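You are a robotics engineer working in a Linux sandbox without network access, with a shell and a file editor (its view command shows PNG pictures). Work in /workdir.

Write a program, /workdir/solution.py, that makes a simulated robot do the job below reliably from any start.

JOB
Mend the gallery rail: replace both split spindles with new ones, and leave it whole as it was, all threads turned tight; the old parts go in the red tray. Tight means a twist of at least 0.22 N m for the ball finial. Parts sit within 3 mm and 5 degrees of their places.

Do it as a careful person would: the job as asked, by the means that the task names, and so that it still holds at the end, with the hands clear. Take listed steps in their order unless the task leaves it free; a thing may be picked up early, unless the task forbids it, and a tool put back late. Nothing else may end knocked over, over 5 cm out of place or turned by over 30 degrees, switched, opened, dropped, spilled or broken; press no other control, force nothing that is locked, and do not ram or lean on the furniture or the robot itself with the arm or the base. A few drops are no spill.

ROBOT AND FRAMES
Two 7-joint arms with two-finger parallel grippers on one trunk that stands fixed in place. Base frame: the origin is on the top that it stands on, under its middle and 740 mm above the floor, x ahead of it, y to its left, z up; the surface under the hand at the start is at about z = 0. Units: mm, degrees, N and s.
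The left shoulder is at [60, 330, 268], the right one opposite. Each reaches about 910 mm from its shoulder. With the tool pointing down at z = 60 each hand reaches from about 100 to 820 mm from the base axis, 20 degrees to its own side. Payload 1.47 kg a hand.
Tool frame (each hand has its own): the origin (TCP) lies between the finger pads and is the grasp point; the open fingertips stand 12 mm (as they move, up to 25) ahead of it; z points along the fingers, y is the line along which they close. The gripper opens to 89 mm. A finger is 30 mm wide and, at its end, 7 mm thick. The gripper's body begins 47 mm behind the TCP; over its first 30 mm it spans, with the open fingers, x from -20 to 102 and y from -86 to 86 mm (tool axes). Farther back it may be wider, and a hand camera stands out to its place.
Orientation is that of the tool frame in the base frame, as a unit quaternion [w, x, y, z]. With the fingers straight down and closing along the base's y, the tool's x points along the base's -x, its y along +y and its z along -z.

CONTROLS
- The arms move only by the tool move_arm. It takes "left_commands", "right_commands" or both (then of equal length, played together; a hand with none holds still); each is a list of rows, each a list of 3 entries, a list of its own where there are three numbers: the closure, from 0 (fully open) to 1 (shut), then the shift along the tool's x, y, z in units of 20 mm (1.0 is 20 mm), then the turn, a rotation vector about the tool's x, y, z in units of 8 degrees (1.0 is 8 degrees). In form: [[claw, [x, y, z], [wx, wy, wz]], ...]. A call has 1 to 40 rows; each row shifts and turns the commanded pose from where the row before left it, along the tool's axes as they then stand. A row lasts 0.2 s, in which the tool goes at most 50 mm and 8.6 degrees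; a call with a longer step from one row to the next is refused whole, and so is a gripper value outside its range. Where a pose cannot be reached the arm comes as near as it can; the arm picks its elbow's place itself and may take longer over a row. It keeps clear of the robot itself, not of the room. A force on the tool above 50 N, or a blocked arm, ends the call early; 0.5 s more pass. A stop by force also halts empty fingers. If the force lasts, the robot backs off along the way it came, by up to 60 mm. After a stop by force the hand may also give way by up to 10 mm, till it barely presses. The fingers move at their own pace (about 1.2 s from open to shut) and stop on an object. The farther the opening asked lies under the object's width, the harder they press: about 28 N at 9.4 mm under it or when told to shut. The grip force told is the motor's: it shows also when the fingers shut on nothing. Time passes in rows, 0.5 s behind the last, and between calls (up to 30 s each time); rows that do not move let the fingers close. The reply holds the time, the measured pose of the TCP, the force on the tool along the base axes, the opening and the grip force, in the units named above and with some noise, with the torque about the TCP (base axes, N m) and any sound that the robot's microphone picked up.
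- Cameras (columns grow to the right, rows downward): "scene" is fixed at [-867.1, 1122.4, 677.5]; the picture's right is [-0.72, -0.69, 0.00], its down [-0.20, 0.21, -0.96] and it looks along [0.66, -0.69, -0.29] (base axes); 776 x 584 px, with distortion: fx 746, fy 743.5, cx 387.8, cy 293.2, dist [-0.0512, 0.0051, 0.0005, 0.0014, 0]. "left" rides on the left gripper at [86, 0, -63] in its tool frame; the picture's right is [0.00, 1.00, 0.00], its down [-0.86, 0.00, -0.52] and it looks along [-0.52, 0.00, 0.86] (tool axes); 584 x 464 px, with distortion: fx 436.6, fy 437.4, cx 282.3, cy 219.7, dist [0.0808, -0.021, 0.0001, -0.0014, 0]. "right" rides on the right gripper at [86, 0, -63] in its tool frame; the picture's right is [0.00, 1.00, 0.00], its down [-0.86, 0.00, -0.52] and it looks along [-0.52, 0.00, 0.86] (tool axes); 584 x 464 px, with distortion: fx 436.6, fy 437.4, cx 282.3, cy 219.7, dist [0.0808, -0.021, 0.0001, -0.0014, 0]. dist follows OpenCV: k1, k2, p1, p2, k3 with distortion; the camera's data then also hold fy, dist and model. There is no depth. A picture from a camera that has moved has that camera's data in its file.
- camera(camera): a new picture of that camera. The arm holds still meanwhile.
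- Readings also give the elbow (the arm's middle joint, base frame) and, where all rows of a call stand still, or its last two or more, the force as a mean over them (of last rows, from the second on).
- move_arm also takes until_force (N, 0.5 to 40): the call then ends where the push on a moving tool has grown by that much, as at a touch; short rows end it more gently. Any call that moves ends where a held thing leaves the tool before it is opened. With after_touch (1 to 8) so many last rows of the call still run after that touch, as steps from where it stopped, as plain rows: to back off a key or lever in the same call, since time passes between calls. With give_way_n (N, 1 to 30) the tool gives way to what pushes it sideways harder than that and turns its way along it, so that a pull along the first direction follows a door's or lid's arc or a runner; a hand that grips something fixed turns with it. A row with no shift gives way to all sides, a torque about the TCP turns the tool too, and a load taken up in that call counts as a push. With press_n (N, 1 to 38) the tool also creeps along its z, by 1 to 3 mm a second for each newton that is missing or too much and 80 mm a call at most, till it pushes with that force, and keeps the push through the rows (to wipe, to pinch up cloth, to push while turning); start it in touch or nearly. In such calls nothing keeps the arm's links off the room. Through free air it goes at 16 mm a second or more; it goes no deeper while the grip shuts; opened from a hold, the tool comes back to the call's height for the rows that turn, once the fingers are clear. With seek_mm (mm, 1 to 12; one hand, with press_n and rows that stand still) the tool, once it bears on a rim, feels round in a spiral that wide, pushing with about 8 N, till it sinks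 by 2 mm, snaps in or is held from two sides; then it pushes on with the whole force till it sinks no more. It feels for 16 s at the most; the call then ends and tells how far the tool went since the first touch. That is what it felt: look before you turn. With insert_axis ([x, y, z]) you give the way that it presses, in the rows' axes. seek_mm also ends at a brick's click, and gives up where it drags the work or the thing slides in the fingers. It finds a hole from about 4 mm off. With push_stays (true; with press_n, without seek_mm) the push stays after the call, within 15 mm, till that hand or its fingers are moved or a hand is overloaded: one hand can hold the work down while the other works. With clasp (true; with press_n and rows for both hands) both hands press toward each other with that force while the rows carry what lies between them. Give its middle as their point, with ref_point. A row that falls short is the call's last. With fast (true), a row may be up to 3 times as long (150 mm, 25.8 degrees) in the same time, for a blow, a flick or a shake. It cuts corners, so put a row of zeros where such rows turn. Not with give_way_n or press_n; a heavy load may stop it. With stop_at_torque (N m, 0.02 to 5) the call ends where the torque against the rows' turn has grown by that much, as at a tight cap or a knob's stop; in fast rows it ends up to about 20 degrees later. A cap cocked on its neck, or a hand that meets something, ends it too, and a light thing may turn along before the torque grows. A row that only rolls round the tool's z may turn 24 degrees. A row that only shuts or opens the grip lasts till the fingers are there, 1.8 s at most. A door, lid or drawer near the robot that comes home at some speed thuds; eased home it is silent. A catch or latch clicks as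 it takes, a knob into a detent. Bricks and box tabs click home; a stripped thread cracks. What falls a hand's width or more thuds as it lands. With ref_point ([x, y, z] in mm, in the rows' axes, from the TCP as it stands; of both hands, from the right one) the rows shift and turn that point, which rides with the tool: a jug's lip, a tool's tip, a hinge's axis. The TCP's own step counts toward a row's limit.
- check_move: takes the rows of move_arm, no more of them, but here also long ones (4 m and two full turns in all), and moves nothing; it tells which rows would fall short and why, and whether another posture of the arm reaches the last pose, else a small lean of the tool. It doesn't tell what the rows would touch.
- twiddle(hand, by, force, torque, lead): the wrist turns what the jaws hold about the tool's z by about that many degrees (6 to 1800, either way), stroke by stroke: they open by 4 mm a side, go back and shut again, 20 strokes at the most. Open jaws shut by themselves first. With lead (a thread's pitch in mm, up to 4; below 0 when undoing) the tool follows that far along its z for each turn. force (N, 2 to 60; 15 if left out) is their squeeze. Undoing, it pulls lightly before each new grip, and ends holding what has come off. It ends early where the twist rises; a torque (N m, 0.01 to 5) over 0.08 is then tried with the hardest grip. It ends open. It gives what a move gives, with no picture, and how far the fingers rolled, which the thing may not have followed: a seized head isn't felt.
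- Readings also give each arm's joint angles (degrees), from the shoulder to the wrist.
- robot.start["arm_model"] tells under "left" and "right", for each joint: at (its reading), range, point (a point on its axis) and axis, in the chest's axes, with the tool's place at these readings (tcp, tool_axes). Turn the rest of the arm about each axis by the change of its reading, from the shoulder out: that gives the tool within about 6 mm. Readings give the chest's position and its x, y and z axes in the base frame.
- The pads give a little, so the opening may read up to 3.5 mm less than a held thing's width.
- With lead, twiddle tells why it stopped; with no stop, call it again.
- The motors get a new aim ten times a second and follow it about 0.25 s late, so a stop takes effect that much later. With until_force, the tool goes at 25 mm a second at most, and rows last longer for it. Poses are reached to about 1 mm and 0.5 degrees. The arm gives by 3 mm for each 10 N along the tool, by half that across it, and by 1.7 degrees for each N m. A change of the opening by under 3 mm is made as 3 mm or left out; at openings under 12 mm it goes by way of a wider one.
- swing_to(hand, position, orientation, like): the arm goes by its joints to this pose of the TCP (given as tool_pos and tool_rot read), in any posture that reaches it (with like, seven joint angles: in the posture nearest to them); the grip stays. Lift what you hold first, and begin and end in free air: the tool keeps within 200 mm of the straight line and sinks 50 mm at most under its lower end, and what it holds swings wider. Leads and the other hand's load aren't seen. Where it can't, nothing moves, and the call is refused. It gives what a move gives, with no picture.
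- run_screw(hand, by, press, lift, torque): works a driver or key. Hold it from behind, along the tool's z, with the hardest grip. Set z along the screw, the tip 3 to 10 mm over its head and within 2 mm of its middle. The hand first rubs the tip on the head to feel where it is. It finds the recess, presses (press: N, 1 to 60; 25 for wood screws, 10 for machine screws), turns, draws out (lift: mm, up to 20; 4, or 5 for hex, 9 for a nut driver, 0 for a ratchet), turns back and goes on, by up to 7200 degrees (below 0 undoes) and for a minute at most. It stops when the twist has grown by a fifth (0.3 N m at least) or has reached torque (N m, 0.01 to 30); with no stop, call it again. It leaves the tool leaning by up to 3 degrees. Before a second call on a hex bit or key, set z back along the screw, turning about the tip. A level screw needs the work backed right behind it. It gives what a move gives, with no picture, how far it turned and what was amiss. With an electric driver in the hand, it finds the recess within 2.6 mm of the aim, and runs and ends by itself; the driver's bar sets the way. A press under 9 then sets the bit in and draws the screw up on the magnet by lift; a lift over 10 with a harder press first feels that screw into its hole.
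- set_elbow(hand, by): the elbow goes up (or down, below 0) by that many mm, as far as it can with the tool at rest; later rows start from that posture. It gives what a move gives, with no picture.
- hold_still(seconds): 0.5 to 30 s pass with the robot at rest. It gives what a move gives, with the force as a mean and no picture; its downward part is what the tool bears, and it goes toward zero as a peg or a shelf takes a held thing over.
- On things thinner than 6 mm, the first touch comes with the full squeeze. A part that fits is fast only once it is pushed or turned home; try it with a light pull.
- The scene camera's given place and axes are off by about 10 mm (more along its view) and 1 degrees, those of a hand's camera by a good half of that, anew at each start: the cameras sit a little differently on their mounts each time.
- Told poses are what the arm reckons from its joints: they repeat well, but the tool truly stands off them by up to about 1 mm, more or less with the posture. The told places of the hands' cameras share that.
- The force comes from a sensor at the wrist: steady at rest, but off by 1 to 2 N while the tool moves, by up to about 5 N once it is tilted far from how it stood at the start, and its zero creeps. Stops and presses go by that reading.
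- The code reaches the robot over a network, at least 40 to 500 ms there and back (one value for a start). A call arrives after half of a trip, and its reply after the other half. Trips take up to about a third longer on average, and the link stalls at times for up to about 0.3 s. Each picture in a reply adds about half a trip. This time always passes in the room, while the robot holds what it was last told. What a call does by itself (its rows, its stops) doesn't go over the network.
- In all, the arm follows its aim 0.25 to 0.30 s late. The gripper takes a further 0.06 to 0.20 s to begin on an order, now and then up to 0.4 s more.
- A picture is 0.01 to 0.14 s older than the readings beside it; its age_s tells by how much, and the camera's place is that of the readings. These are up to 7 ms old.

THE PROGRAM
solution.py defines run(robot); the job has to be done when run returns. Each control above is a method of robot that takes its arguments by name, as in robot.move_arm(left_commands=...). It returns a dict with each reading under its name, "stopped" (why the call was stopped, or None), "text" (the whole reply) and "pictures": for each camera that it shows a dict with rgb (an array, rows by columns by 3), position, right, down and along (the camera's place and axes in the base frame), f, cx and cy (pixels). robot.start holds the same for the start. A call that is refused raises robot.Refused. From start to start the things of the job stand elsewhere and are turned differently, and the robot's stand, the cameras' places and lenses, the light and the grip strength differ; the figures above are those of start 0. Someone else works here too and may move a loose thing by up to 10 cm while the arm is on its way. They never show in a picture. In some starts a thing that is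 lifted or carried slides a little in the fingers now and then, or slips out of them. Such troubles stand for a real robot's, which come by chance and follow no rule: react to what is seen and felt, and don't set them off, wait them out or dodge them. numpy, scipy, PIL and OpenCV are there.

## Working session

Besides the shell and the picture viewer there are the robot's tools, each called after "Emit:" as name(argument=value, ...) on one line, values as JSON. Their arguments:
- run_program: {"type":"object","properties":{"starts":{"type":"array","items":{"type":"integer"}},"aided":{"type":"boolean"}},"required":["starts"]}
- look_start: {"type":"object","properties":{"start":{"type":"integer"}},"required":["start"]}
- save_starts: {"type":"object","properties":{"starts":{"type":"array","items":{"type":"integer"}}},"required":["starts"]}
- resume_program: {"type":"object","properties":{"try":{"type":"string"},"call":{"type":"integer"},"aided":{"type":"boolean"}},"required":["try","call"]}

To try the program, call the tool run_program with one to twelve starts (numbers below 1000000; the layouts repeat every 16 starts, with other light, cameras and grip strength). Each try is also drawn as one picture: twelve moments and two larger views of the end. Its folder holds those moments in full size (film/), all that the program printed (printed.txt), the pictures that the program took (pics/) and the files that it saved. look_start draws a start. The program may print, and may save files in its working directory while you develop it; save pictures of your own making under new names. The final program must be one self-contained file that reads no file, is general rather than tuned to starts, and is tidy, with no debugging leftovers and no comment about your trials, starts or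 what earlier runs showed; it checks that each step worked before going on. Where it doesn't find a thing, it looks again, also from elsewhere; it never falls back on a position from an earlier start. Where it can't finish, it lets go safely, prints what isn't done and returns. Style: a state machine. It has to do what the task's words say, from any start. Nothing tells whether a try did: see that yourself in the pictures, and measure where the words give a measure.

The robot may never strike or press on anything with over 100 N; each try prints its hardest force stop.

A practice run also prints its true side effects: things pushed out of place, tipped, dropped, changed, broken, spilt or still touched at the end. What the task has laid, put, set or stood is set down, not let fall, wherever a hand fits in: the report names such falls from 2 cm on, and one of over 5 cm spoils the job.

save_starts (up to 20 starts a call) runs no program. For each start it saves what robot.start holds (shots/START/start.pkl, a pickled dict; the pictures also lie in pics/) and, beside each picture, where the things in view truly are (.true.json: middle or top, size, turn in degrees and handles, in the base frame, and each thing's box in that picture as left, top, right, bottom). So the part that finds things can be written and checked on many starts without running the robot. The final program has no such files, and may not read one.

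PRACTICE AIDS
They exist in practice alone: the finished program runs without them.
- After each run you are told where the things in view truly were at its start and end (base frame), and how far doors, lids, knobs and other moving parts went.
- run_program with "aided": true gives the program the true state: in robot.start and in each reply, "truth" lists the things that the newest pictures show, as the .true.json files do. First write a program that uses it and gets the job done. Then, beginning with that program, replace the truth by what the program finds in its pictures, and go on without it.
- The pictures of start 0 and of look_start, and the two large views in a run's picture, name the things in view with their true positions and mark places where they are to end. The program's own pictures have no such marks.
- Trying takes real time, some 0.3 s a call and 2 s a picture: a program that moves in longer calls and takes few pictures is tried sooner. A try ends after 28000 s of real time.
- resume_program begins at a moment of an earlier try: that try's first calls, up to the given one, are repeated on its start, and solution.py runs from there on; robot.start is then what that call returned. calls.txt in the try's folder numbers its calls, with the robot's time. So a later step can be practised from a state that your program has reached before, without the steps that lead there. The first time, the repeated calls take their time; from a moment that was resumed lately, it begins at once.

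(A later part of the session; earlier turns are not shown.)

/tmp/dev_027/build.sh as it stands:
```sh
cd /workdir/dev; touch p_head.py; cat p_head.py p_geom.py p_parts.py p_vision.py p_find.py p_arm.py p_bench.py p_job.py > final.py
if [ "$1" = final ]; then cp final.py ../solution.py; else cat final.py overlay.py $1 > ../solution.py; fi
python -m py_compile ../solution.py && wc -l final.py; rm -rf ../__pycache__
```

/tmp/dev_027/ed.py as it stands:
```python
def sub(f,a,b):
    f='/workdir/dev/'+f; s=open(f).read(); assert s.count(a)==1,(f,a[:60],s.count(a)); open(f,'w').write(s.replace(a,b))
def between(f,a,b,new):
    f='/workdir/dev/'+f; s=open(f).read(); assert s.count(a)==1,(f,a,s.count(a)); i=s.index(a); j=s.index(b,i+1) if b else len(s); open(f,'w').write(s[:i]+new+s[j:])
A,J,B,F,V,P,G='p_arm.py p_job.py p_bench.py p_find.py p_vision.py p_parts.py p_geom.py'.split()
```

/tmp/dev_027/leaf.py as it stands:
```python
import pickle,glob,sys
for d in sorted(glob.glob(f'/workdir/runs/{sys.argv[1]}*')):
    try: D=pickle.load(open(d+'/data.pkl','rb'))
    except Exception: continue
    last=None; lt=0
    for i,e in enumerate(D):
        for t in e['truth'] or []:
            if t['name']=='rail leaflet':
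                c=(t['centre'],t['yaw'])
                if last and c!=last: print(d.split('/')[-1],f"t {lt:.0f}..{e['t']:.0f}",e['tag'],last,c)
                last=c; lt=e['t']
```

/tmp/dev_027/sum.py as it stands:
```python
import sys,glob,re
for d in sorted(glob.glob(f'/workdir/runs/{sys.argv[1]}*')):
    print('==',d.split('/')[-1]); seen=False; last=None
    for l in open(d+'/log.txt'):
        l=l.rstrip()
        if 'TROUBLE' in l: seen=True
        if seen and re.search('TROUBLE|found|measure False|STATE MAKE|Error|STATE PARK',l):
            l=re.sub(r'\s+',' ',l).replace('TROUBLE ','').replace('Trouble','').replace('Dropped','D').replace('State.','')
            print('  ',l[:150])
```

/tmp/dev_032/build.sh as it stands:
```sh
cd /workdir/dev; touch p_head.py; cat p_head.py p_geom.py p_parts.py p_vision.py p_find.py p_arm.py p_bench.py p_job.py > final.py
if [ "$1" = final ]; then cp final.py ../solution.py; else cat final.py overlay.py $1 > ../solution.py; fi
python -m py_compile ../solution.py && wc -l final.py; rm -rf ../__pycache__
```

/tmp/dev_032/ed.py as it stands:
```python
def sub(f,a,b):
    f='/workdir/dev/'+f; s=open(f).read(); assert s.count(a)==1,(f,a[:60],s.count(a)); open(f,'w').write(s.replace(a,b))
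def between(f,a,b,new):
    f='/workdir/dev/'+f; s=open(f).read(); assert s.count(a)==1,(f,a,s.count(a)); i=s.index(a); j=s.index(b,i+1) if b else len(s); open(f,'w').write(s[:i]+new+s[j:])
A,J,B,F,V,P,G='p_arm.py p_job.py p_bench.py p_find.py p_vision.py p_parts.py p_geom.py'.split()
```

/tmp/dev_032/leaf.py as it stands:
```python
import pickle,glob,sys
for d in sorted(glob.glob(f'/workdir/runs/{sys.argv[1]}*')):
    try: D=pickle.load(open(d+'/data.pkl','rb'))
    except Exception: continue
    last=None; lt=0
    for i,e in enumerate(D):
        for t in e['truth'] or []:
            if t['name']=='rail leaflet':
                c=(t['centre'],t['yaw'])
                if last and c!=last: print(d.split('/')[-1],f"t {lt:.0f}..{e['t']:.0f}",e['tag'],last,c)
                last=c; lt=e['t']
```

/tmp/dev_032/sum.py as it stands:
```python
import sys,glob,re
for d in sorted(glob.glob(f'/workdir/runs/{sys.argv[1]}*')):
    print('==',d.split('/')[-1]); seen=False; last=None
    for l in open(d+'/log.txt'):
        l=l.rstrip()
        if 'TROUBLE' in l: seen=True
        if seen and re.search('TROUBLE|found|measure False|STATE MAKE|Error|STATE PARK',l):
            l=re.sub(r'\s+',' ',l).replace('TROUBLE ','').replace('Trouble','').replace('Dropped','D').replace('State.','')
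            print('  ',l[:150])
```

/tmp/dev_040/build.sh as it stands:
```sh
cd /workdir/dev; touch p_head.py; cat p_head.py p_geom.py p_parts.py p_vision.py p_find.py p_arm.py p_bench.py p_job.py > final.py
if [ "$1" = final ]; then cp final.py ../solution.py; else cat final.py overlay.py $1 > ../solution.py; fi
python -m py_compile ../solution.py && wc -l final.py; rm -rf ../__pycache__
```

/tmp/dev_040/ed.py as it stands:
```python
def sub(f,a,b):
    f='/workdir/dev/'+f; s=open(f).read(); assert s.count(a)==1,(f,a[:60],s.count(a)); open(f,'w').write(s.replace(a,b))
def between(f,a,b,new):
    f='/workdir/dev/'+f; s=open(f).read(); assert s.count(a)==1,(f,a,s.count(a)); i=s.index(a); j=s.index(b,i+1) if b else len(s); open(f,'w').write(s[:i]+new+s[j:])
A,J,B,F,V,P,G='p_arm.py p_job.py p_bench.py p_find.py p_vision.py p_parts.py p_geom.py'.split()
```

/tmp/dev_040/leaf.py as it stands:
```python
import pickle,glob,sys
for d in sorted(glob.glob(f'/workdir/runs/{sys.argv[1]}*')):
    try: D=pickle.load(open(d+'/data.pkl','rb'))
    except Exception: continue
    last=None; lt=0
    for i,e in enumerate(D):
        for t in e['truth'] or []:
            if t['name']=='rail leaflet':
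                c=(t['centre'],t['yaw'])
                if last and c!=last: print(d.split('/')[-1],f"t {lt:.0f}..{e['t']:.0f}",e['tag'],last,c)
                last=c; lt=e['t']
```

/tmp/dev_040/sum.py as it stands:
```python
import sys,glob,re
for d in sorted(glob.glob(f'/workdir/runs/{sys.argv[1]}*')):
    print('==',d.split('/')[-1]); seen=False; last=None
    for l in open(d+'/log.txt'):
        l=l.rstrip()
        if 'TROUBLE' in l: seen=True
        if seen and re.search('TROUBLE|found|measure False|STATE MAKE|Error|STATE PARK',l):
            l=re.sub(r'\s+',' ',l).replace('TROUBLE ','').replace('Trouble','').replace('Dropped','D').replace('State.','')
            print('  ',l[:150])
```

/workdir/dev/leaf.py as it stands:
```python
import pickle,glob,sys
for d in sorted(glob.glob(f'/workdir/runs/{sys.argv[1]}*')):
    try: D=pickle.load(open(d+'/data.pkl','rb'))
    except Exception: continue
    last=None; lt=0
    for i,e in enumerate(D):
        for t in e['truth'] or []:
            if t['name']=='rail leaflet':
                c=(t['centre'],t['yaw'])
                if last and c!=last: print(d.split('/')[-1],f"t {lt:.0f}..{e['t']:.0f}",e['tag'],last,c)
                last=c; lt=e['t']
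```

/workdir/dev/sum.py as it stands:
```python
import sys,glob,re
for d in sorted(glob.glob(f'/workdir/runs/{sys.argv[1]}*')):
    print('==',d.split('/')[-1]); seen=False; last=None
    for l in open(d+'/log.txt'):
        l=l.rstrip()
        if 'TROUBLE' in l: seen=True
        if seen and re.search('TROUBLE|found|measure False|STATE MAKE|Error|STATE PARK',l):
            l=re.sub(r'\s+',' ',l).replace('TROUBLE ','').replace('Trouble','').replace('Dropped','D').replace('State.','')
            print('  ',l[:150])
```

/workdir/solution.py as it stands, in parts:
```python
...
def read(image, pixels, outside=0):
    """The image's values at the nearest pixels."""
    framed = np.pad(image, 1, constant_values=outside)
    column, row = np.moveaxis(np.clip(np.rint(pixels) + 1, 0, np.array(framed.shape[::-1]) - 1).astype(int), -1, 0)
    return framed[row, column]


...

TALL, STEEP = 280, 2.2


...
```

```bash
cd /workdir; python dev/leaf.py 041; for s in 11 13; do echo == $s; grep -B8 "slipped out" runs/041_start$s/log.txt | sed 's/  */ /g' | cut -c1-190; done
```

```text
== 11
[1317] move l [351.6 88.9 88.1] yaw -85 pitch -0 F [-0.2 -0.3 0.1] o 59.2 q4,7 147.0 -47.0 
[1319] move l [350.3 89.3 70.5] yaw -86 pitch 0 F [-0.2 -0.3 -0.1] o 59.2 q4,7 148.0 -46.0 {'until_force': 8} 
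[1322] move l [350.4 89.6 24.6] yaw -86 pitch 0 F [-0.2 -0.1 0.1] o 59.2 q4,7 148.0 -44.0 {'until_force': 8} 
[1324] move l [350.4 89.6 24.8] yaw -86 pitch 0 F [-0.6 -0.2 0.2] o 38.8 q4,7 148.0 -44.0 
[1324] look 180
[1324] gauge 0.91 [0.2 0.9 5.3] angle -179.9
[1324] STATE LIFT ('handrail', 'dark') State.SEAT_HANDRAIL
[1327] move l [350.4 89.1 52.4] yaw -86 pitch 0 F [0. 0. 0.1] o 18.4 q4,7 148.0 -46.0 {'until_force': 15} stopped in row 7 (left hand): the held thing left the tool; the commanded pose is no
[1327] TROUBLE Dropped('the handrail slipped out of the left hand')
--
[1443] move l [350.5 87.9 87.4] yaw -86 pitch -0 F [-0.2 -0.5 -0.1] o 58.8 q4,7 147.0 -47.0 
[1445] move l [349.3 88.4 69.9] yaw -86 pitch 0 F [-0.5 -0.3 -0.6] o 58.8 q4,7 148.0 -46.0 {'until_force': 8} 
[1448] move l [349.8 88.3 24.5] yaw -86 pitch 0 F [-0.4 -0.4 -0.1] o 58.8 q4,7 148.0 -44.0 {'until_force': 8} 
[1450] move l [349.7 88.3 24.5] yaw -86 pitch 0 F [-0.4 -0.7 0.2] o 38.8 q4,7 148.0 -44.0 
[1450] look 200
[1450] gauge 0.93 [0. 0.4 5.1] angle -179.9
[1450] STATE LIFT ('handrail', 'dark') State.SEAT_HANDRAIL
[1453] move l [349.4 87.7 58.6] yaw -86 pitch -0 F [-0.4 -0.3 -0.3] o 4.8 q4,7 148.0 -45.0 {'until_force': 15} stopped in row 8 (left hand): the held thing left the tool; the commanded pose 
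[1453] TROUBLE Dropped('the handrail slipped out of the left hand')
== 13
[643] move l [396.5 115.4 85.8] yaw -90 pitch -0 F [ 0.5 0.3 -0.5] o 58.8 q4,7 143.0 -57.0 
[644] move l [396.3 115.2 70.6] yaw -90 pitch 0 F [ 0.1 0.5 -0.8] o 58.8 q4,7 143.0 -57.0 {'until_force': 8} 
[647] move l [396.3 115.3 26.4] yaw -90 pitch 0 F [ 0.6 0.5 -0.6] o 58.8 q4,7 144.0 -57.0 {'until_force': 8} 
[649] move l [396.2 115.3 26.6] yaw -90 pitch 0 F [ 0.4 0.6 -0.4] o 38.8 q4,7 144.0 -57.0 
[649] look 73
[649] gauge 0.97 [-0.1 -0.5 26.2] angle 0.0
[649] STATE LIFT ('handrail', 'dark') State.SEAT_HANDRAIL
[651] move l [396.2 114.5 59.1] yaw -90 pitch 0 F [ 0.4 0.7 -0.4] o 0.0 q4,7 144.0 -57.0 {'until_force': 15} stopped in row 7 (left hand): the held thing left the tool; the commanded pose is
[651] TROUBLE Dropped('the handrail slipped out of the left hand')
```

```bash
cd /workdir && cat dev/inj3.py; sh dev/build.sh inj3.py
```

```text
# ======== DEV: parts pushed tight against things
_R = np.random.default_rng(int(_tm.time() * 1000) % 2**31); _DONE = set()
def _nudge_to(job, start, way, dist, what):
    arm = job.arm; arm.grip(0)
    tool = pose(start, turn(-12 * np.cross(Z, way)) @ facing(heading(way) + 180))
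    arm.go(raised(arm.aim, 200)); arm.go(raised(tool, 200)); arm.go(tool, 15); arm.feel(dist * way, 4, step=1.5)
    arm.go(shifted(arm.aim, -20 * way), 5); arm.go(shifted(arm.aim, 150 * Z)); _log('INJECT', what)
    raise Dropped(f'(injected) {what}')
def _at_leaflet(job):
    arm, part = job.arm, job.arm.held
    t = _T['leaf']; F = pose([*t['centre'][:2], 0], turn((t['yaw'] + 90) * Z))
    if F[0, 3] > 600: return
    for y in _R.permutation(np.arange(-120, 200, 20)):
        foot = apply(F, [-96.5, y, 0]); way = F[:3, 0]
        tool = job.laying(foot - 50 * way, heading(way) + 90, 85)
        if headroom(apply(tool, job.swept()), job.bench.relief(2, part)) > -0.5 and not arm.strain(tool) and job.gets_to(tool): break
    else: return
    job.travel(shifted(tool, 30 * Z)); job.put_down(tool, 12); gap = _R.uniform(0, 5)
    _nudge_to(job, foot - 85 * way + 28 * Z, way, 46 - gap, f'split at leaflet {foot.round()}')
_truth0 = _truth
def _truth(r):
    for t in r.get('truth', []):
        if 'leaf' in t['name']: _T['leaf'] = t
    _truth0(r)
_park, _discard = Job.park, Job.discard
def _park2(job):
    if job.part.shape == 'handrail' and 'h' not in _DONE:
        _DONE.add('h'); arm = job.arm; r = _park(job); part = job.part
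        x = apply(inverse(job.bench.base.pose), part.place)[0]
        _nudge_to(job, part.place + [45, 0, 30], -X, x + 45 - 63 - 20 - 6, 'handrail at fence')
    return _park(job)
def _discard2(job):
    if 's' not in _DONE:
        _DONE.add('s'); _at_leaflet(job)
    return _discard(job)
Job.park, Job.discard = _park2, _discard2
1558 final.py
```

Emit:
run_program(starts=[200,206,207,208,209], aided=true)

```text
start 200: the program ran to its end; ended at 1622 s after 790 calls; force stops 0; side effects: none; picture: runs/042_start200/film.png
truly, at the start (base frame, mm): turned spindle middle [205.0, 190.0, 67.0], turned -90.0 degrees; turned spindle middle [242.0, 353.0, 65.0], turned -90.0 degrees; turned spindle middle [205.0, 80.0, 67.0], turned -90.0 degrees; turned spindle middle [242.0, 297.0, 65.0], turned -90.0 degrees; turned spindle middle [205.0, -85.0, 67.0], turned -90.0 degrees; turned spindle middle [205.0, -140.0, 67.0], turned -90.0 degrees; handrail middle [205.0, 25.0, 122.0], turned -90.0 degrees; ball finial middle [205.0, 25.0, 157.0], turned -90.0 degrees; split spindle middle [205.0, 135.0, 67.0], turned -90.0 degrees; split spindle middle [205.0, -30.0, 67.0], turned -90.0 degrees; scrap tray top [275.0, -295.0, 4.0], turned -90.0 degrees; rail leaflet middle [528.0, -320.0, 133.0], turned -97.0 degrees; gallery rail base middle [205.0, 25.0, 72.0], turned -90.0 degrees; red tray middle [275.0, -295.0, 20.0], turned -90.0 degrees
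truly, at the end (base frame, mm): turned spindle middle [205.0, 191.0, 67.0], turned -90.0 degrees; turned spindle middle [205.0, -30.0, 67.0], turned -90.0 degrees; turned spindle middle [205.0, 81.0, 67.0], turned -90.0 degrees; turned spindle middle [205.0, 136.0, 67.0], turned -90.0 degrees; turned spindle middle [205.0, -85.0, 67.0], turned -90.0 degrees; turned spindle middle [205.0, -140.0, 67.0], turned -90.0 degrees; handrail middle [205.0, 25.0, 122.0], turned -90.0 degrees; ball finial middle [205.0, 26.0, 157.0], turned -56.0 degrees; split spindle middle [281.0, -284.0, 15.0], turned 89.0 degrees; split spindle middle [278.0, -316.0, 15.0], turned -99.0 degrees; scrap tray top [275.0, -295.0, 4.0], turned -90.0 degrees; rail leaflet middle [528.0, -320.0, 133.0], turned -97.0 degrees; red tray middle [275.0, -295.0, 20.0], turned -90.0 degrees
truly, parts that move: near roller conveyor number twenty-seven roller turns from 0 (shut) to 360 (open) degrees: 0 at the start, 0 to 0 on the way, 0 at the end
PARK: (injected) handrail at fence
MAKE_ROOM: the handrail had to be raked into the open
DISCARD: (injected) split at leaflet [ 449. -169.    0.]
MAKE_ROOM: the spindle had to be raked into the open
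MAKE_ROOM: the spindle had to be raked into the open
GRASP: the finial is not where it was
The rail is mended.

start 206: the program ran to its end; ended at 1305 s after 687 calls; force stops 0; side effects: none; picture: runs/042_start206/film.png
truly, at the start (base frame, mm): turned spindle middle [205.0, 240.0, 67.0], turned -90.0 degrees; turned spindle middle [242.0, 403.0, 65.0], turned -90.0 degrees; turned spindle middle [205.0, 130.0, 67.0], turned -90.0 degrees; turned spindle middle [242.0, 347.0, 65.0], turned -90.0 degrees; turned spindle middle [205.0, -35.0, 67.0], turned -90.0 degrees; turned spindle middle [205.0, -90.0, 67.0], turned -90.0 degrees; handrail middle [205.0, 75.0, 122.0], turned -90.0 degrees; ball finial middle [205.0, 75.0, 157.0], turned -90.0 degrees; split spindle middle [205.0, 185.0, 67.0], turned -90.0 degrees; split spindle middle [205.0, 20.0, 67.0], turned -90.0 degrees; scrap tray top [275.0, -245.0, 4.0], turned -90.0 degrees; rail leaflet middle [524.0, -206.0, 133.0], turned -89.0 degrees; gallery rail base middle [205.0, 75.0, 72.0], turned -90.0 degrees; red tray middle [275.0, -245.0, 20.0], turned -90.0 degrees
truly, at the end (base frame, mm): turned spindle middle [205.0, 241.0, 67.0], turned -90.0 degrees; turned spindle middle [206.0, 21.0, 67.0], turned -90.0 degrees; turned spindle middle [205.0, 131.0, 67.0], turned -90.0 degrees; turned spindle middle [206.0, 186.0, 67.0], turned -90.0 degrees; turned spindle middle [206.0, -34.0, 67.0], turned -90.0 degrees; turned spindle middle [206.0, -89.0, 67.0], turned -90.0 degrees; handrail middle [205.0, 75.0, 122.0], turned -90.0 degrees; ball finial middle [205.0, 75.0, 157.0], turned -70.0 degrees; split spindle middle [281.0, -215.0, 15.0], turned 92.0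 degrees; split spindle middle [279.0, -268.0, 15.0], turned -97.0 degrees; scrap tray top [274.0, -245.0, 4.0], turned -90.0 degrees; red tray middle [274.0, -245.0, 20.0], turned -90.0 degrees; rail leaflet middle [524.0, -206.0, 133.0], turned -89.0 degrees
truly, parts that move: near roller conveyor number twenty-seven roller turns from 0 (shut) to 360 (open) degrees: 0 at the start, 0 to 0 on the way, 0 at the end
PARK: (injected) handrail at fence
MAKE_ROOM: the handrail had to be raked into the open
DISCARD: (injected) split at leaflet [424. -28.   0.]
MAKE_ROOM: the spindle had to be raked into the open
The rail is mended.

start 207: the program ran to its end; ended at 1860 s after 1414 calls; force stops 1, the hardest at 57 N; side effects: scrap tray tipped; scrap tray was pushed out of place; scrap tray is still touched; picture: runs/042_start207/film.png
truly, at the start (base frame, mm): turned spindle middle [242.0, 403.0, 65.0], turned -90.0 degrees; turned spindle middle [205.0, 130.0, 67.0], turned -90.0 degrees; turned spindle middle [242.0, 347.0, 65.0], turned -90.0 degrees; turned spindle middle [205.0, -35.0, 67.0], turned -90.0 degrees; turned spindle middle [205.0, -90.0, 67.0], turned -90.0 degrees; handrail middle [205.0, 75.0, 122.0], turned -90.0 degrees; ball finial middle [205.0, 75.0, 157.0], turned -90.0 degrees; split spindle middle [205.0, 185.0, 67.0], turned -90.0 degrees; split spindle middle [205.0, 20.0, 67.0], turned -90.0 degrees; rail leaflet middle [548.0, -166.0, 133.0], turned -75.0 degrees; red tray middle [275.0, -245.0, 20.0], turned -90.0 degrees; gallery rail base middle [205.0, 75.0, 72.0], turned -90.0 degrees
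truly, at the end (base frame, mm): turned spindle middle [242.0, 403.0, 65.0], turned -90.0 degrees; turned spindle middle [204.0, 129.0, 67.0], turned -90.0 degrees; turned spindle middle [242.0, 347.0, 65.0], turned -90.0 degrees; turned spindle middle [204.0, -35.0, 67.0], turned -90.0 degrees; turned spindle middle [204.0, -90.0, 67.0], turned -90.0 degrees; handrail middle [394.0, 254.0, 10.0], turned -90.0 degrees; ball finial middle [525.0, 335.0, 25.0], turned -92.0 degrees; split spindle middle [205.0, 184.0, 67.0], turned -90.0 degrees; split spindle middle [413.0, -189.0, 11.0], turned 14.0 degrees; scrap tray top [357.0, -416.0, 444.0], turned 100.0 degrees; red tray middle [343.0, -417.0, 451.0], turned 100.0 degrees
truly, parts that move: near roller conveyor number twenty-seven roller turns from 0 (shut) to 360 (open) degrees: 0 at the start, 0 to 0 on the way, 0 at the end
PARK: (injected) handrail at fence
DISCARD: the right arm was stopped: stopped in row 12 (right hand): the force on the tool passed its limit at 57 N (the readings are from after the stop); the commanded pose is now the measured one
CHOOSE: the right arm was stopped: stopped in row 5 (right hand): the held thing left the tool; the commanded pose is now the measured one
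CHOOSE: the right arm was stopped: stopped in row 14 (right hand): the held thing left the tool; the commanded pose is now the measured one
BACK_OFF: the right arm was stopped: stopped in row 1 (right hand): the held thing left the tool; the commanded pose is now the measured one
SEARCH: the right arm was stopped: stopped in row 10 (right hand): the held thing left the tool; the commanded pose is now the measured one
BACK_OFF: the right arm was stopped: stopped in row 1 (right hand): the held thing left the tool; the commanded pose is now the measured one
BACK_OFF: the right arm was stopped: stopped in row 1 (right hand): the held thing left the tool; the commanded pose is now the measured one
SEARCH: the spindle is not to be found
SEARCH: the spindle is not to be found
SEARCH: the spindle is not to be found
SEARCH: the spindle is not to be found
SEARCH: the spindle is not to be found
SEARCH: the spindle is not to be found
SEARCH: the spindle is not to be found
Not done: a split spindle is not in the tray; a sound spindle is missing from the rail; the handrail is not on; the finial is not on and tight.

start 208: the program ran to its end; ended at 1211 s after 616 calls; force stops 0; side effects: none; picture: runs/042_start208/film.png
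truly, at the start (base frame, mm): turned spindle middle [205.0, 140.0, 67.0], turned -90.0 degrees; turned spindle middle [242.0, 303.0, 65.0], turned -90.0 degrees; turned spindle middle [205.0, 30.0, 67.0], turned -90.0 degrees; turned spindle middle [242.0, 247.0, 65.0], turned -90.0 degrees; turned spindle middle [205.0, -135.0, 67.0], turned -90.0 degrees; turned spindle middle [205.0, -190.0, 67.0], turned -90.0 degrees; handrail middle [205.0, -25.0, 122.0], turned -90.0 degrees; ball finial middle [205.0, -25.0, 157.0], turned -90.0 degrees; split spindle middle [205.0, 85.0, 67.0], turned -90.0 degrees; split spindle middle [205.0, -80.0, 67.0], turned -90.0 degrees; scrap tray top [275.0, -345.0, 4.0], turned -90.0 degrees; rail leaflet middle [522.0, -345.0, 133.0], turned -79.0 degrees; red tray middle [275.0, -345.0, 20.0], turned -90.0 degrees; gallery rail base middle [205.0, -25.0, 72.0], turned -90.0 degrees
truly, at the end (base frame, mm): turned spindle middle [205.0, 140.0, 67.0], turned -89.0 degrees; turned spindle middle [205.0, -80.0, 67.0], turned -90.0 degrees; turned spindle middle [205.0, 30.0, 67.0], turned -90.0 degrees; turned spindle middle [205.0, 85.0, 67.0], turned -76.0 degrees; turned spindle middle [205.0, -135.0, 67.0], turned -90.0 degrees; turned spindle middle [205.0, -190.0, 67.0], turned -90.0 degrees; handrail middle [205.0, -25.0, 122.0], turned -90.0 degrees; ball finial middle [205.0, -25.0, 157.0], turned -42.0 degrees; split spindle middle [280.0, -323.0, 15.0], turned 89.0 degrees; split spindle middle [276.0, -366.0, 15.0], turned 91.0 degrees; scrap tray top [274.0, -345.0, 4.0], turned -90.0 degrees; rail leaflet middle [522.0, -345.0, 133.0], turned -79.0 degrees; red tray middle [274.0, -345.0, 20.0], turned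 -90.0 degrees
truly, parts that move: near roller conveyor number twenty-seven roller turns from 0 (shut) to 360 (open) degrees: 0 at the start, 0 to 0 on the way, 0 at the end
PARK: (injected) handrail at fence
DISCARD: (injected) split at leaflet [ 393. -187.    0.]
MAKE_ROOM: the spindle had to be raked into the open
The rail is mended.

start 209: the program ran to its end; ended at 1844 s after 961 calls; force stops 0; side effects: none; picture: runs/042_start209/film.png
truly, at the start (base frame, mm): turned spindle middle [205.0, 140.0, 67.0], turned -90.0 degrees; turned spindle middle [242.0, 303.0, 65.0], turned -90.0 degrees; turned spindle middle [205.0, 30.0, 67.0], turned -90.0 degrees; turned spindle middle [242.0, 247.0, 65.0], turned -90.0 degrees; turned spindle middle [205.0, -135.0, 67.0], turned -90.0 degrees; turned spindle middle [205.0, -190.0, 67.0], turned -90.0 degrees; handrail middle [205.0, -25.0, 122.0], turned -90.0 degrees; ball finial middle [205.0, -25.0, 157.0], turned -90.0 degrees; split spindle middle [205.0, 85.0, 67.0], turned -90.0 degrees; split spindle middle [205.0, -80.0, 67.0], turned -90.0 degrees; scrap tray top [275.0, -345.0, 4.0], turned -90.0 degrees; rail leaflet middle [529.0, -299.0, 133.0], turned -94.0 degrees; red tray middle [275.0, -345.0, 20.0], turned -90.0 degrees; gallery rail base middle [205.0, -25.0, 72.0], turned -90.0 degrees
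truly, at the end (base frame, mm): turned spindle middle [205.0, 140.0, 67.0], turned -90.0 degrees; turned spindle middle [205.0, -81.0, 67.0], turned -90.0 degrees; turned spindle middle [205.0, 30.0, 67.0], turned -90.0 degrees; turned spindle middle [205.0, 85.0, 67.0], turned -90.0 degrees; turned spindle middle [205.0, -136.0, 67.0], turned -90.0 degrees; turned spindle middle [205.0, -191.0, 67.0], turned -90.0 degrees; handrail middle [205.0, -26.0, 122.0], turned -90.0 degrees; ball finial middle [205.0, -25.0, 157.0], turned -55.0 degrees; split spindle middle [282.0, -317.0, 15.0], turned 89.0 degrees; split spindle middle [284.0, -366.0, 15.0], turned -97.0 degrees; scrap tray top [275.0, -345.0, 4.0], turned -90.0 degrees; red tray middle [275.0, -345.0, 20.0], turned -90.0 degrees; rail leaflet middle [530.0, -300.0, 133.0], turned -94.0 degrees
truly, parts that move: near roller conveyor number twenty-seven roller turns from 0 (shut) to 360 (open) degrees: 0 at the start, 0 to 0 on the way, 0 at the end
PARK: (injected) handrail at fence
MAKE_ROOM: the handrail had to be raked into the open
DISCARD: (injected) split at leaflet [ 440. -193.    0.]
MAKE_ROOM: the spindle had to be raked into the open
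MAKE_ROOM: the spindle had to be raked into the open
MAKE_ROOM: the spindle had to be raked into the open
MAKE_ROOM: the spindle had to be raked into the open
MAKE_ROOM: the spindle had to be raked into the open
The rail is mended.
```

```bash
cd /workdir && grep -B16 -A14 "passed its limit" runs/042_start207/log.txt | sed 's/  */ /g' | cut -c1-230 | head -60; python dev/leaf.py 042
```

```text
[551] move r [ 410.5 -218.3 249.9] yaw 105 pitch -30 F [-0.3 0.9 -0.2] o 18.5 q4,7 133.0 -114.0 
[551] TRUE split [402, -185, 245] y14 t85
[554] move r [ 410.9 -217.8 56.3] yaw 105 pitch -30 F [-0.6 0.6 0.3] o 18.5 q4,7 144.0 -136.0 
[554] TRUE split [402, -184, 52] y14 t85
[555] move r [ 410.5 -217.9 38.6] yaw 105 pitch -30 F [-0.3 0.9 0.1] o 18.5 q4,7 144.0 -139.0 {'until_force': 8} 
[555] TRUE split [402, -184, 34] y14 t85
[557] move r [ 410.6 -217.4 29.3] yaw 105 pitch -30 F [-0.6 1. 1.1] o 18.5 q4,7 144.0 -141.0 {'until_force': 3} stopped in row 7 (right hand): the force on the tool changed by as much as was asked; the 
[557] TRUE split [402, -184, 25] y14 t85
[558] move r [ 410.6 -217.4 29.3] yaw 105 pitch -30 F [-0.7 0.8 0.6] o 38.8 q4,7 144.0 -141.0 
[558] TRUE split [410, -189, 11] y14 t92
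[560] move r [ 410.7 -217.8 79.1] yaw 105 pitch -30 F [-0.4 0.7 0.5] o 38.8 q4,7 144.0 -133.0 
[560] TRUE split [413, -189, 11] y14 t92
[561] move r [ 410.8 -217.8 78.9] yaw 105 pitch -30 F [-0.1 0.7 0. ] o 0.0 q4,7 144.0 -133.0 
[561] TRUE turned[242, 403, 65] y-90 t0 turned[204, 129, 67] y-90 t0 turned[242, 347, 65] y-90 t0 turned[204, -35, 67] y-90 t0 turned[204, -90, 67] y-90 t0
[563] move r [ 411.1 -217.4 200.3] yaw 105 pitch -30 F [-0.2 0.9 0.3] o 0.0 q4,7 138.0 -118.0 
[567] move r [ 367.6 -193. 199.5] yaw -165 pitch 12 F [-1.2 0.5 -0.2] o 0.0 q4,7 156.0 -168.0 
[570] move r [ 379.7 -190.9 61.2] yaw -165 pitch 14 F [-1.5 0.9 -2.2] o 0.0 q4,7 165.0 -164.0 stopped in row 12 (right hand): the force on the tool passed its limit at 57 N (the readin
[570] TRUE red tr[321, -240, 110] y-82 t57
[570] STATE BACK_OFF ('spindle', 'split') State.DISCARD
[572] move r [ 381.2 -190.6 63. ] yaw -166 pitch 14 F [-0.9 0.6 -2. ] o 29.0 q4,7 165.0 -163.0 
[572] TRUE red tr[323, -238, 112] y-81 t56
[573] move r [ 380.2 -190. 123.5] yaw -166 pitch 15 F [-1. 0.6 -2.1] o 29.0 q4,7 163.0 -166.0 
[573] TRUE split [205, 184, 67] y-90 t0 red tr[322, -238, 172] y-81 t56
[576] move r [ 380.8 -188.9 400.1] yaw -166 pitch 15 F [-0.8 0.6 -2.1] o 30.1 q4,7 124.0 -169.0 
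[576] TRUE red tr[323, -236, 450] y-81 t56
[579] swin r [ 370.6 -314.6 398.4] yaw 107 pitch 9 F [-1.1 -1. -1.9] o 30.1 q4,7 119.0 -99.0 stopped (right hand): the held thing left the tool; the commanded pose is now the measured
[579] TRUE red tr[322, -263, 454] y-165 t60
[579] STATE CHOOSE ('spindle', 'split') State.DISCARD
[579] TRUE turned[205, 239, 67] y-90 t0 red tr[322, -260, 454] y-165 t60
[584] move r [328.3 153.4 256.6] yaw 16 pitch 17 F [-0.7 0.6 -1.5] o 29.0 q4,7 75.0 49.0 
[584] TRUE red tr[386, 201, 302] y103 t53 galler[204, 74, 72] y-90 t0
042_start209 t 768..809 SEARCH ([529.0, -299.0, 133.0], -94.0) ([530.0, -300.0, 133.0], -94.0)
```

View /workdir/runs/042_start207/film.png

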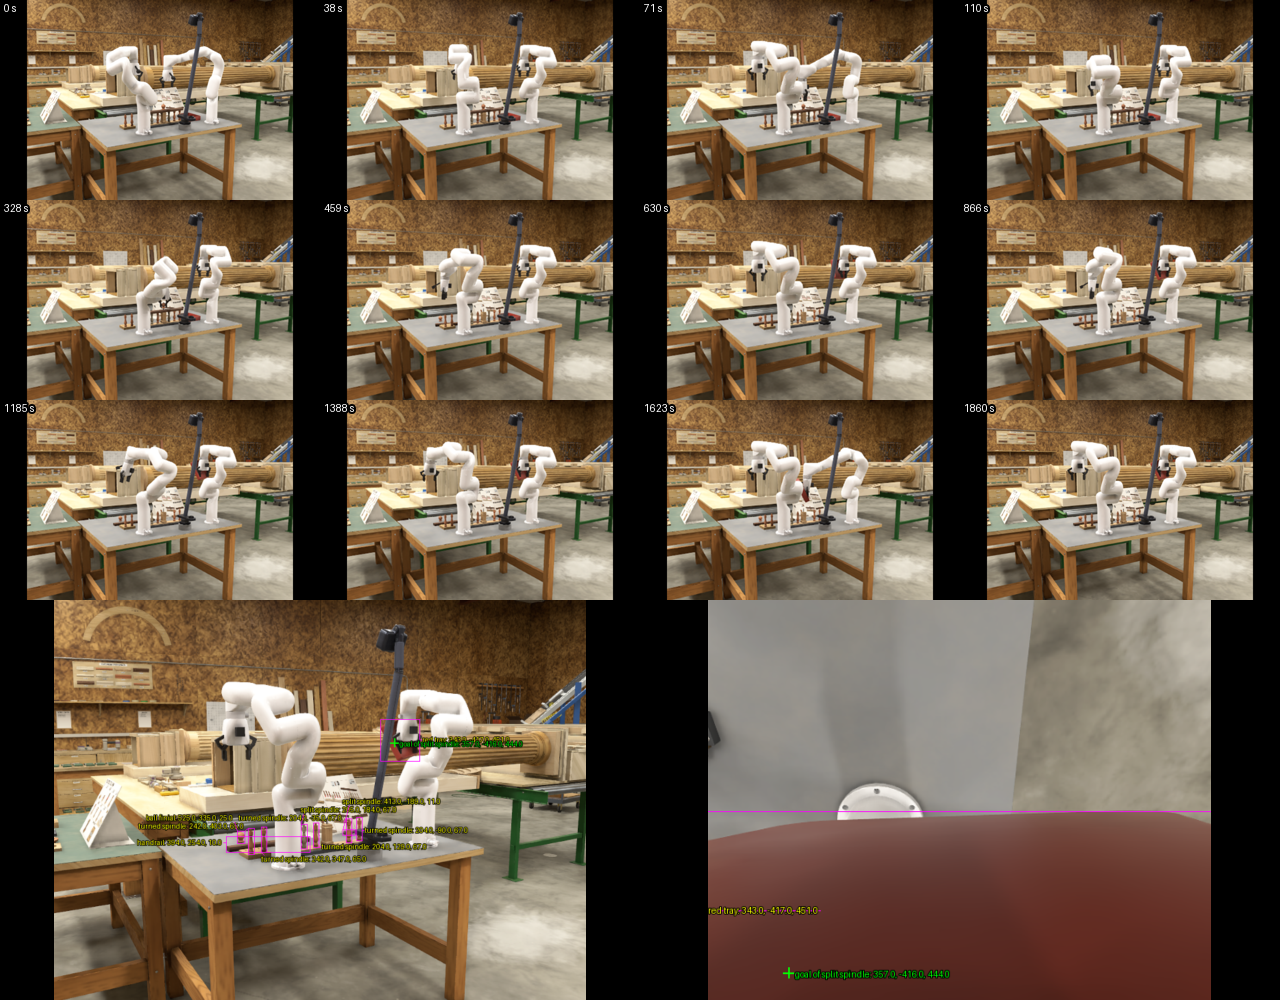

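```bash
cd /workdir && python dev/sum.py 042_start209; python dev/sum.py 042_start200; awk '/STATE MAKE_ROOM/{p=1} /TROUBLE/{p=0} p' runs/042_start209/log.txt | grep -E "until_force|press_n|STATE|TRUE split" | sed 's/  */ /g' | cut -c1-170 | tail -42
```

```text
== 042_start209
   [534] D('the handrail had to be raked into the open')
   [605] found [282. 8. 24.] ['handrail/dark mid=[276.4 13.5 9.9] lean=0.1 ERR=[-0.6 -0.5 -0.1] t0']
   [758] found [ 426. -196. 16.] ['spindle/split mid=[ 424.3 -204.2 9.9] lean=92.5 ERR=[ 0.3 1.8 -1.1] t92']
   [768] STATE MAKE_ROOM ('spindle', 'split') DISCARD
   [796] D('the spindle had to be raked into the open')
   [865] found [ 426. -196. 16.] ['spindle/split mid=[ 424.6 -204.1 10.7] lean=94.2 ERR=[ 0.6 0.9 -0.3] t92']
   [877] STATE MAKE_ROOM ('spindle', 'split') DISCARD
   [904] D('the spindle had to be raked into the open')
   [969] found [ 426. -190. 16.] ['spindle/split mid=[ 425.1 -198.1 10.7] lean=93.4 ERR=[ 1.1 0.9 -0.3] t92']
   [979] STATE MAKE_ROOM ('spindle', 'split') DISCARD
   [1009] D('the spindle had to be raked into the open')
   [1082] found [ 426. -190. 16.] ['spindle/split mid=[ 425.3 -198.1 11.1] lean=92.8 ERR=[1.3 0.9 0.1] t92']
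   [1092] STATE MAKE_ROOM ('spindle', 'split') DISCARD
   [1118] D('the spindle had to be raked into the open')
   [1189] found [ 426. -190. 16.] ['spindle/split mid=[ 424.7 -199.1 10.8] lean=92.9 ERR=[ 0.7 1.9 -0.2] t92']
   [1200] STATE MAKE_ROOM ('spindle', 'split') DISCARD
   [1228] D('the spindle had to be raked into the open')
   [1300] found [ 420. -190. 16.] ['spindle/split mid=[ 419.8 -197.1 10.3] lean=93.0 ERR=[-0.2 1.9 -0.7] t92']
   [1545] STATE PARK ('handrail', 'dark') SEAT_HANDRAIL
== 042_start200
   [552] D('the handrail had to be raked into the open')
   [624] found [306. 56. 24.] ['handrail/dark mid=[303.2 62.9 9.8] lean=0.0 ERR=[-0.8 -1.1 -0.2] t0']
   [786] found [ 438. -166. 16.] ['spindle/split mid=[ 432.6 -174.9 9.8] lean=95.6 ERR=[-0.4 0.1 -1.2] t92']
   [796] STATE MAKE_ROOM ('spindle', 'split') DISCARD
   [822] D('the spindle had to be raked into the open')
   [896] found [ 432. -166. 16.] ['spindle/split mid=[ 427.1 -173.2 9.5] lean=93.2 ERR=[-0.9 0.8 -1.5] t92']
   [906] STATE MAKE_ROOM ('spindle', 'split') DISCARD
   [937] D('the spindle had to be raked into the open')
   [1010] found [ 414. -148. 16.] ['spindle/split mid=[ 411.8 -160.2 9.2] lean=93.8 ERR=[-1.2 0.8 -1.8] t92']
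   [1294] measure False finial/new mid=[524.1 283.7 23.8] lean=0.0 ERR=[-83.9 17.7 -1.2] t0 cover 0.28
   [1294] D('the finial is not where it was')
   [1373] found [606. 266. 24.] ['finial/new mid=[608. 264.7 24.9] lean=0.4 ERR=[-0. -1.3 -0.1] t0']
[506] STATE MAKE_ROOM ('handrail', 'dark') State.PARK
[529] move l [270. 15.2 43.3] yaw 90 pitch -0 F [-0.1 0.1 1. ] o 0.0 q4,7 126.0 99.0 {'until_force': 3} stopped in row 24 (left hand): the force on the tool changed by as
[532] move l [288.9 14.3 43.3] yaw 90 pitch -0 F [-1.9 0.8 4.9] o 0.0 q4,7 122.0 97.0 {'press_n': 5} 
[768] STATE MAKE_ROOM ('spindle', 'split') State.DISCARD
[792] move r [ 421.7 -204. 47.4] yaw -90 pitch -0 F [ 0.6 -0.6 0. ] o 0.0 q4,7 157.0 137.0 {'until_force': 3} stopped in row 24 (right hand): the force on the tool change
[794] move r [ 402.5 -204.6 37.5] yaw -90 pitch 0 F [ 0.7 -0.7 0.2] o 0.0 q4,7 160.0 145.0 {'press_n': 5} 
[877] STATE MAKE_ROOM ('spindle', 'split') State.DISCARD
[897] move r [ 404.7 -200.2 33.9] yaw 60 pitch -20 F [ 0.9 -0.7 0.2] o 51.6 q4,7 168.0 -34.0 {'until_force': 3} 
[902] move r [ 370.7 -180.7 33.9] yaw 60 pitch -20 F [ 1.3 -0.8 0.3] o 51.6 q4,7 173.0 -39.0 {'until_force': 12} 
[902] TRUE split [424, -199, 11] y163 t92
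[979] STATE MAKE_ROOM ('spindle', 'split') State.DISCARD
[1001] move r [ 405. -193.8 38. ] yaw -120 pitch 20 F [ 0.7 -0.8 0.1] o 51.6 q4,7 145.0 10.0 {'until_force': 3} 
[1006] move r [ 370.6 -173.7 38.3] yaw -120 pitch 20 F [ 0.6 -0.8 0.4] o 51.6 q4,7 147.0 -3.0 {'until_force': 12} 
[1092] STATE MAKE_ROOM ('spindle', 'split') State.DISCARD
[1113] move r [ 423.1 -190.3 51. ] yaw -90 pitch -20 F [ 0.5 -0.4 0.2] o 0.0 q4,7 148.0 136.0 {'until_force': 3} stopped in row 24 (right hand): the force on the tool cha
[1116] move r [ 403.1 -190.2 48.1] yaw -90 pitch -20 F [ 0.4 -0.1 1.2] o 0.0 q4,7 152.0 139.0 {'press_n': 5} 
[1116] TRUE split [416, -198, 11] y44 t92
[1118] TRUE split [424, -201, 11] y162 t92
[1200] STATE MAKE_ROOM ('spindle', 'split') State.DISCARD
[1223] move r [ 413.3 -200.6 43.9] yaw -120 pitch 20 F [ 0.6 -1.4 0.2] o 0.0 q4,7 146.0 17.0 {'until_force': 3} 
[1226] move r [ 396.7 -191.1 37.4] yaw -120 pitch 20 F [ 0.7 -0.8 0. ] o 0.0 q4,7 145.0 3.0 {'press_n': 5} 
[1226] TRUE split [420, -199, 11] y157 t92
```

```bash
cd /workdir && python - <<'E'
exec(open('dev/ed.py').read())
sub(B,"TALL, STEEP = 280, 2.2\n","TALL, STEEP = 280, 2.2  # how high things without a model are taken to stand, and how fast they rise\n")
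E
sh dev/build.sh final; grep -n '.\{121,\}' solution.py; grep -n -i -E "open\(|truth|pickle|debug|trial|print\(" solution.py
python - <<'E'
import ast,re
src=open('/workdir/solution.py').read(); t=ast.parse(src)
names=set()
for n in ast.walk(t):
    if isinstance(n,(ast.FunctionDef,ast.ClassDef)): names.add(n.name)
    if isinstance(n,ast.alias): names.add(n.asname or n.name)
for n in t.body:
    if isinstance(n,ast.Assign):
        for x in ast.walk(n.targets[0]):
            if isinstance(x,ast.Name): names.add(x.id)
print('used once:',[n for n in names if len(re.findall(r'\b'+n+r'\b',src))<2])
for f in ast.walk(t):
    if isinstance(f,ast.FunctionDef):
        st={x.id for x in ast.walk(f) if isinstance(x,ast.Name) and isinstance(x.ctx,ast.Store)}|{a.arg for a in f.args.args}
        ld={x.id for x in ast.walk(f) if isinstance(x,ast.Name) and isinstance(x.ctx,ast.Load)}
        if st-ld-{'_','self'}: print(f.name,st-ld-{'_','self'})
E
cp solution.py dev/cand_043.py
```

```text
1558 final.py
1531:        print(self.report())
1553:            print(f'{state.name}: {trouble}')
used once: ['seat_spindle', 'tighten', 'choose', 'lift', 'survey', 'unscrew', 'start_finial', 'run', 'make_room', 'grasp', 'turn_over', 'seat_handrail', 'search', 'discard']
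```

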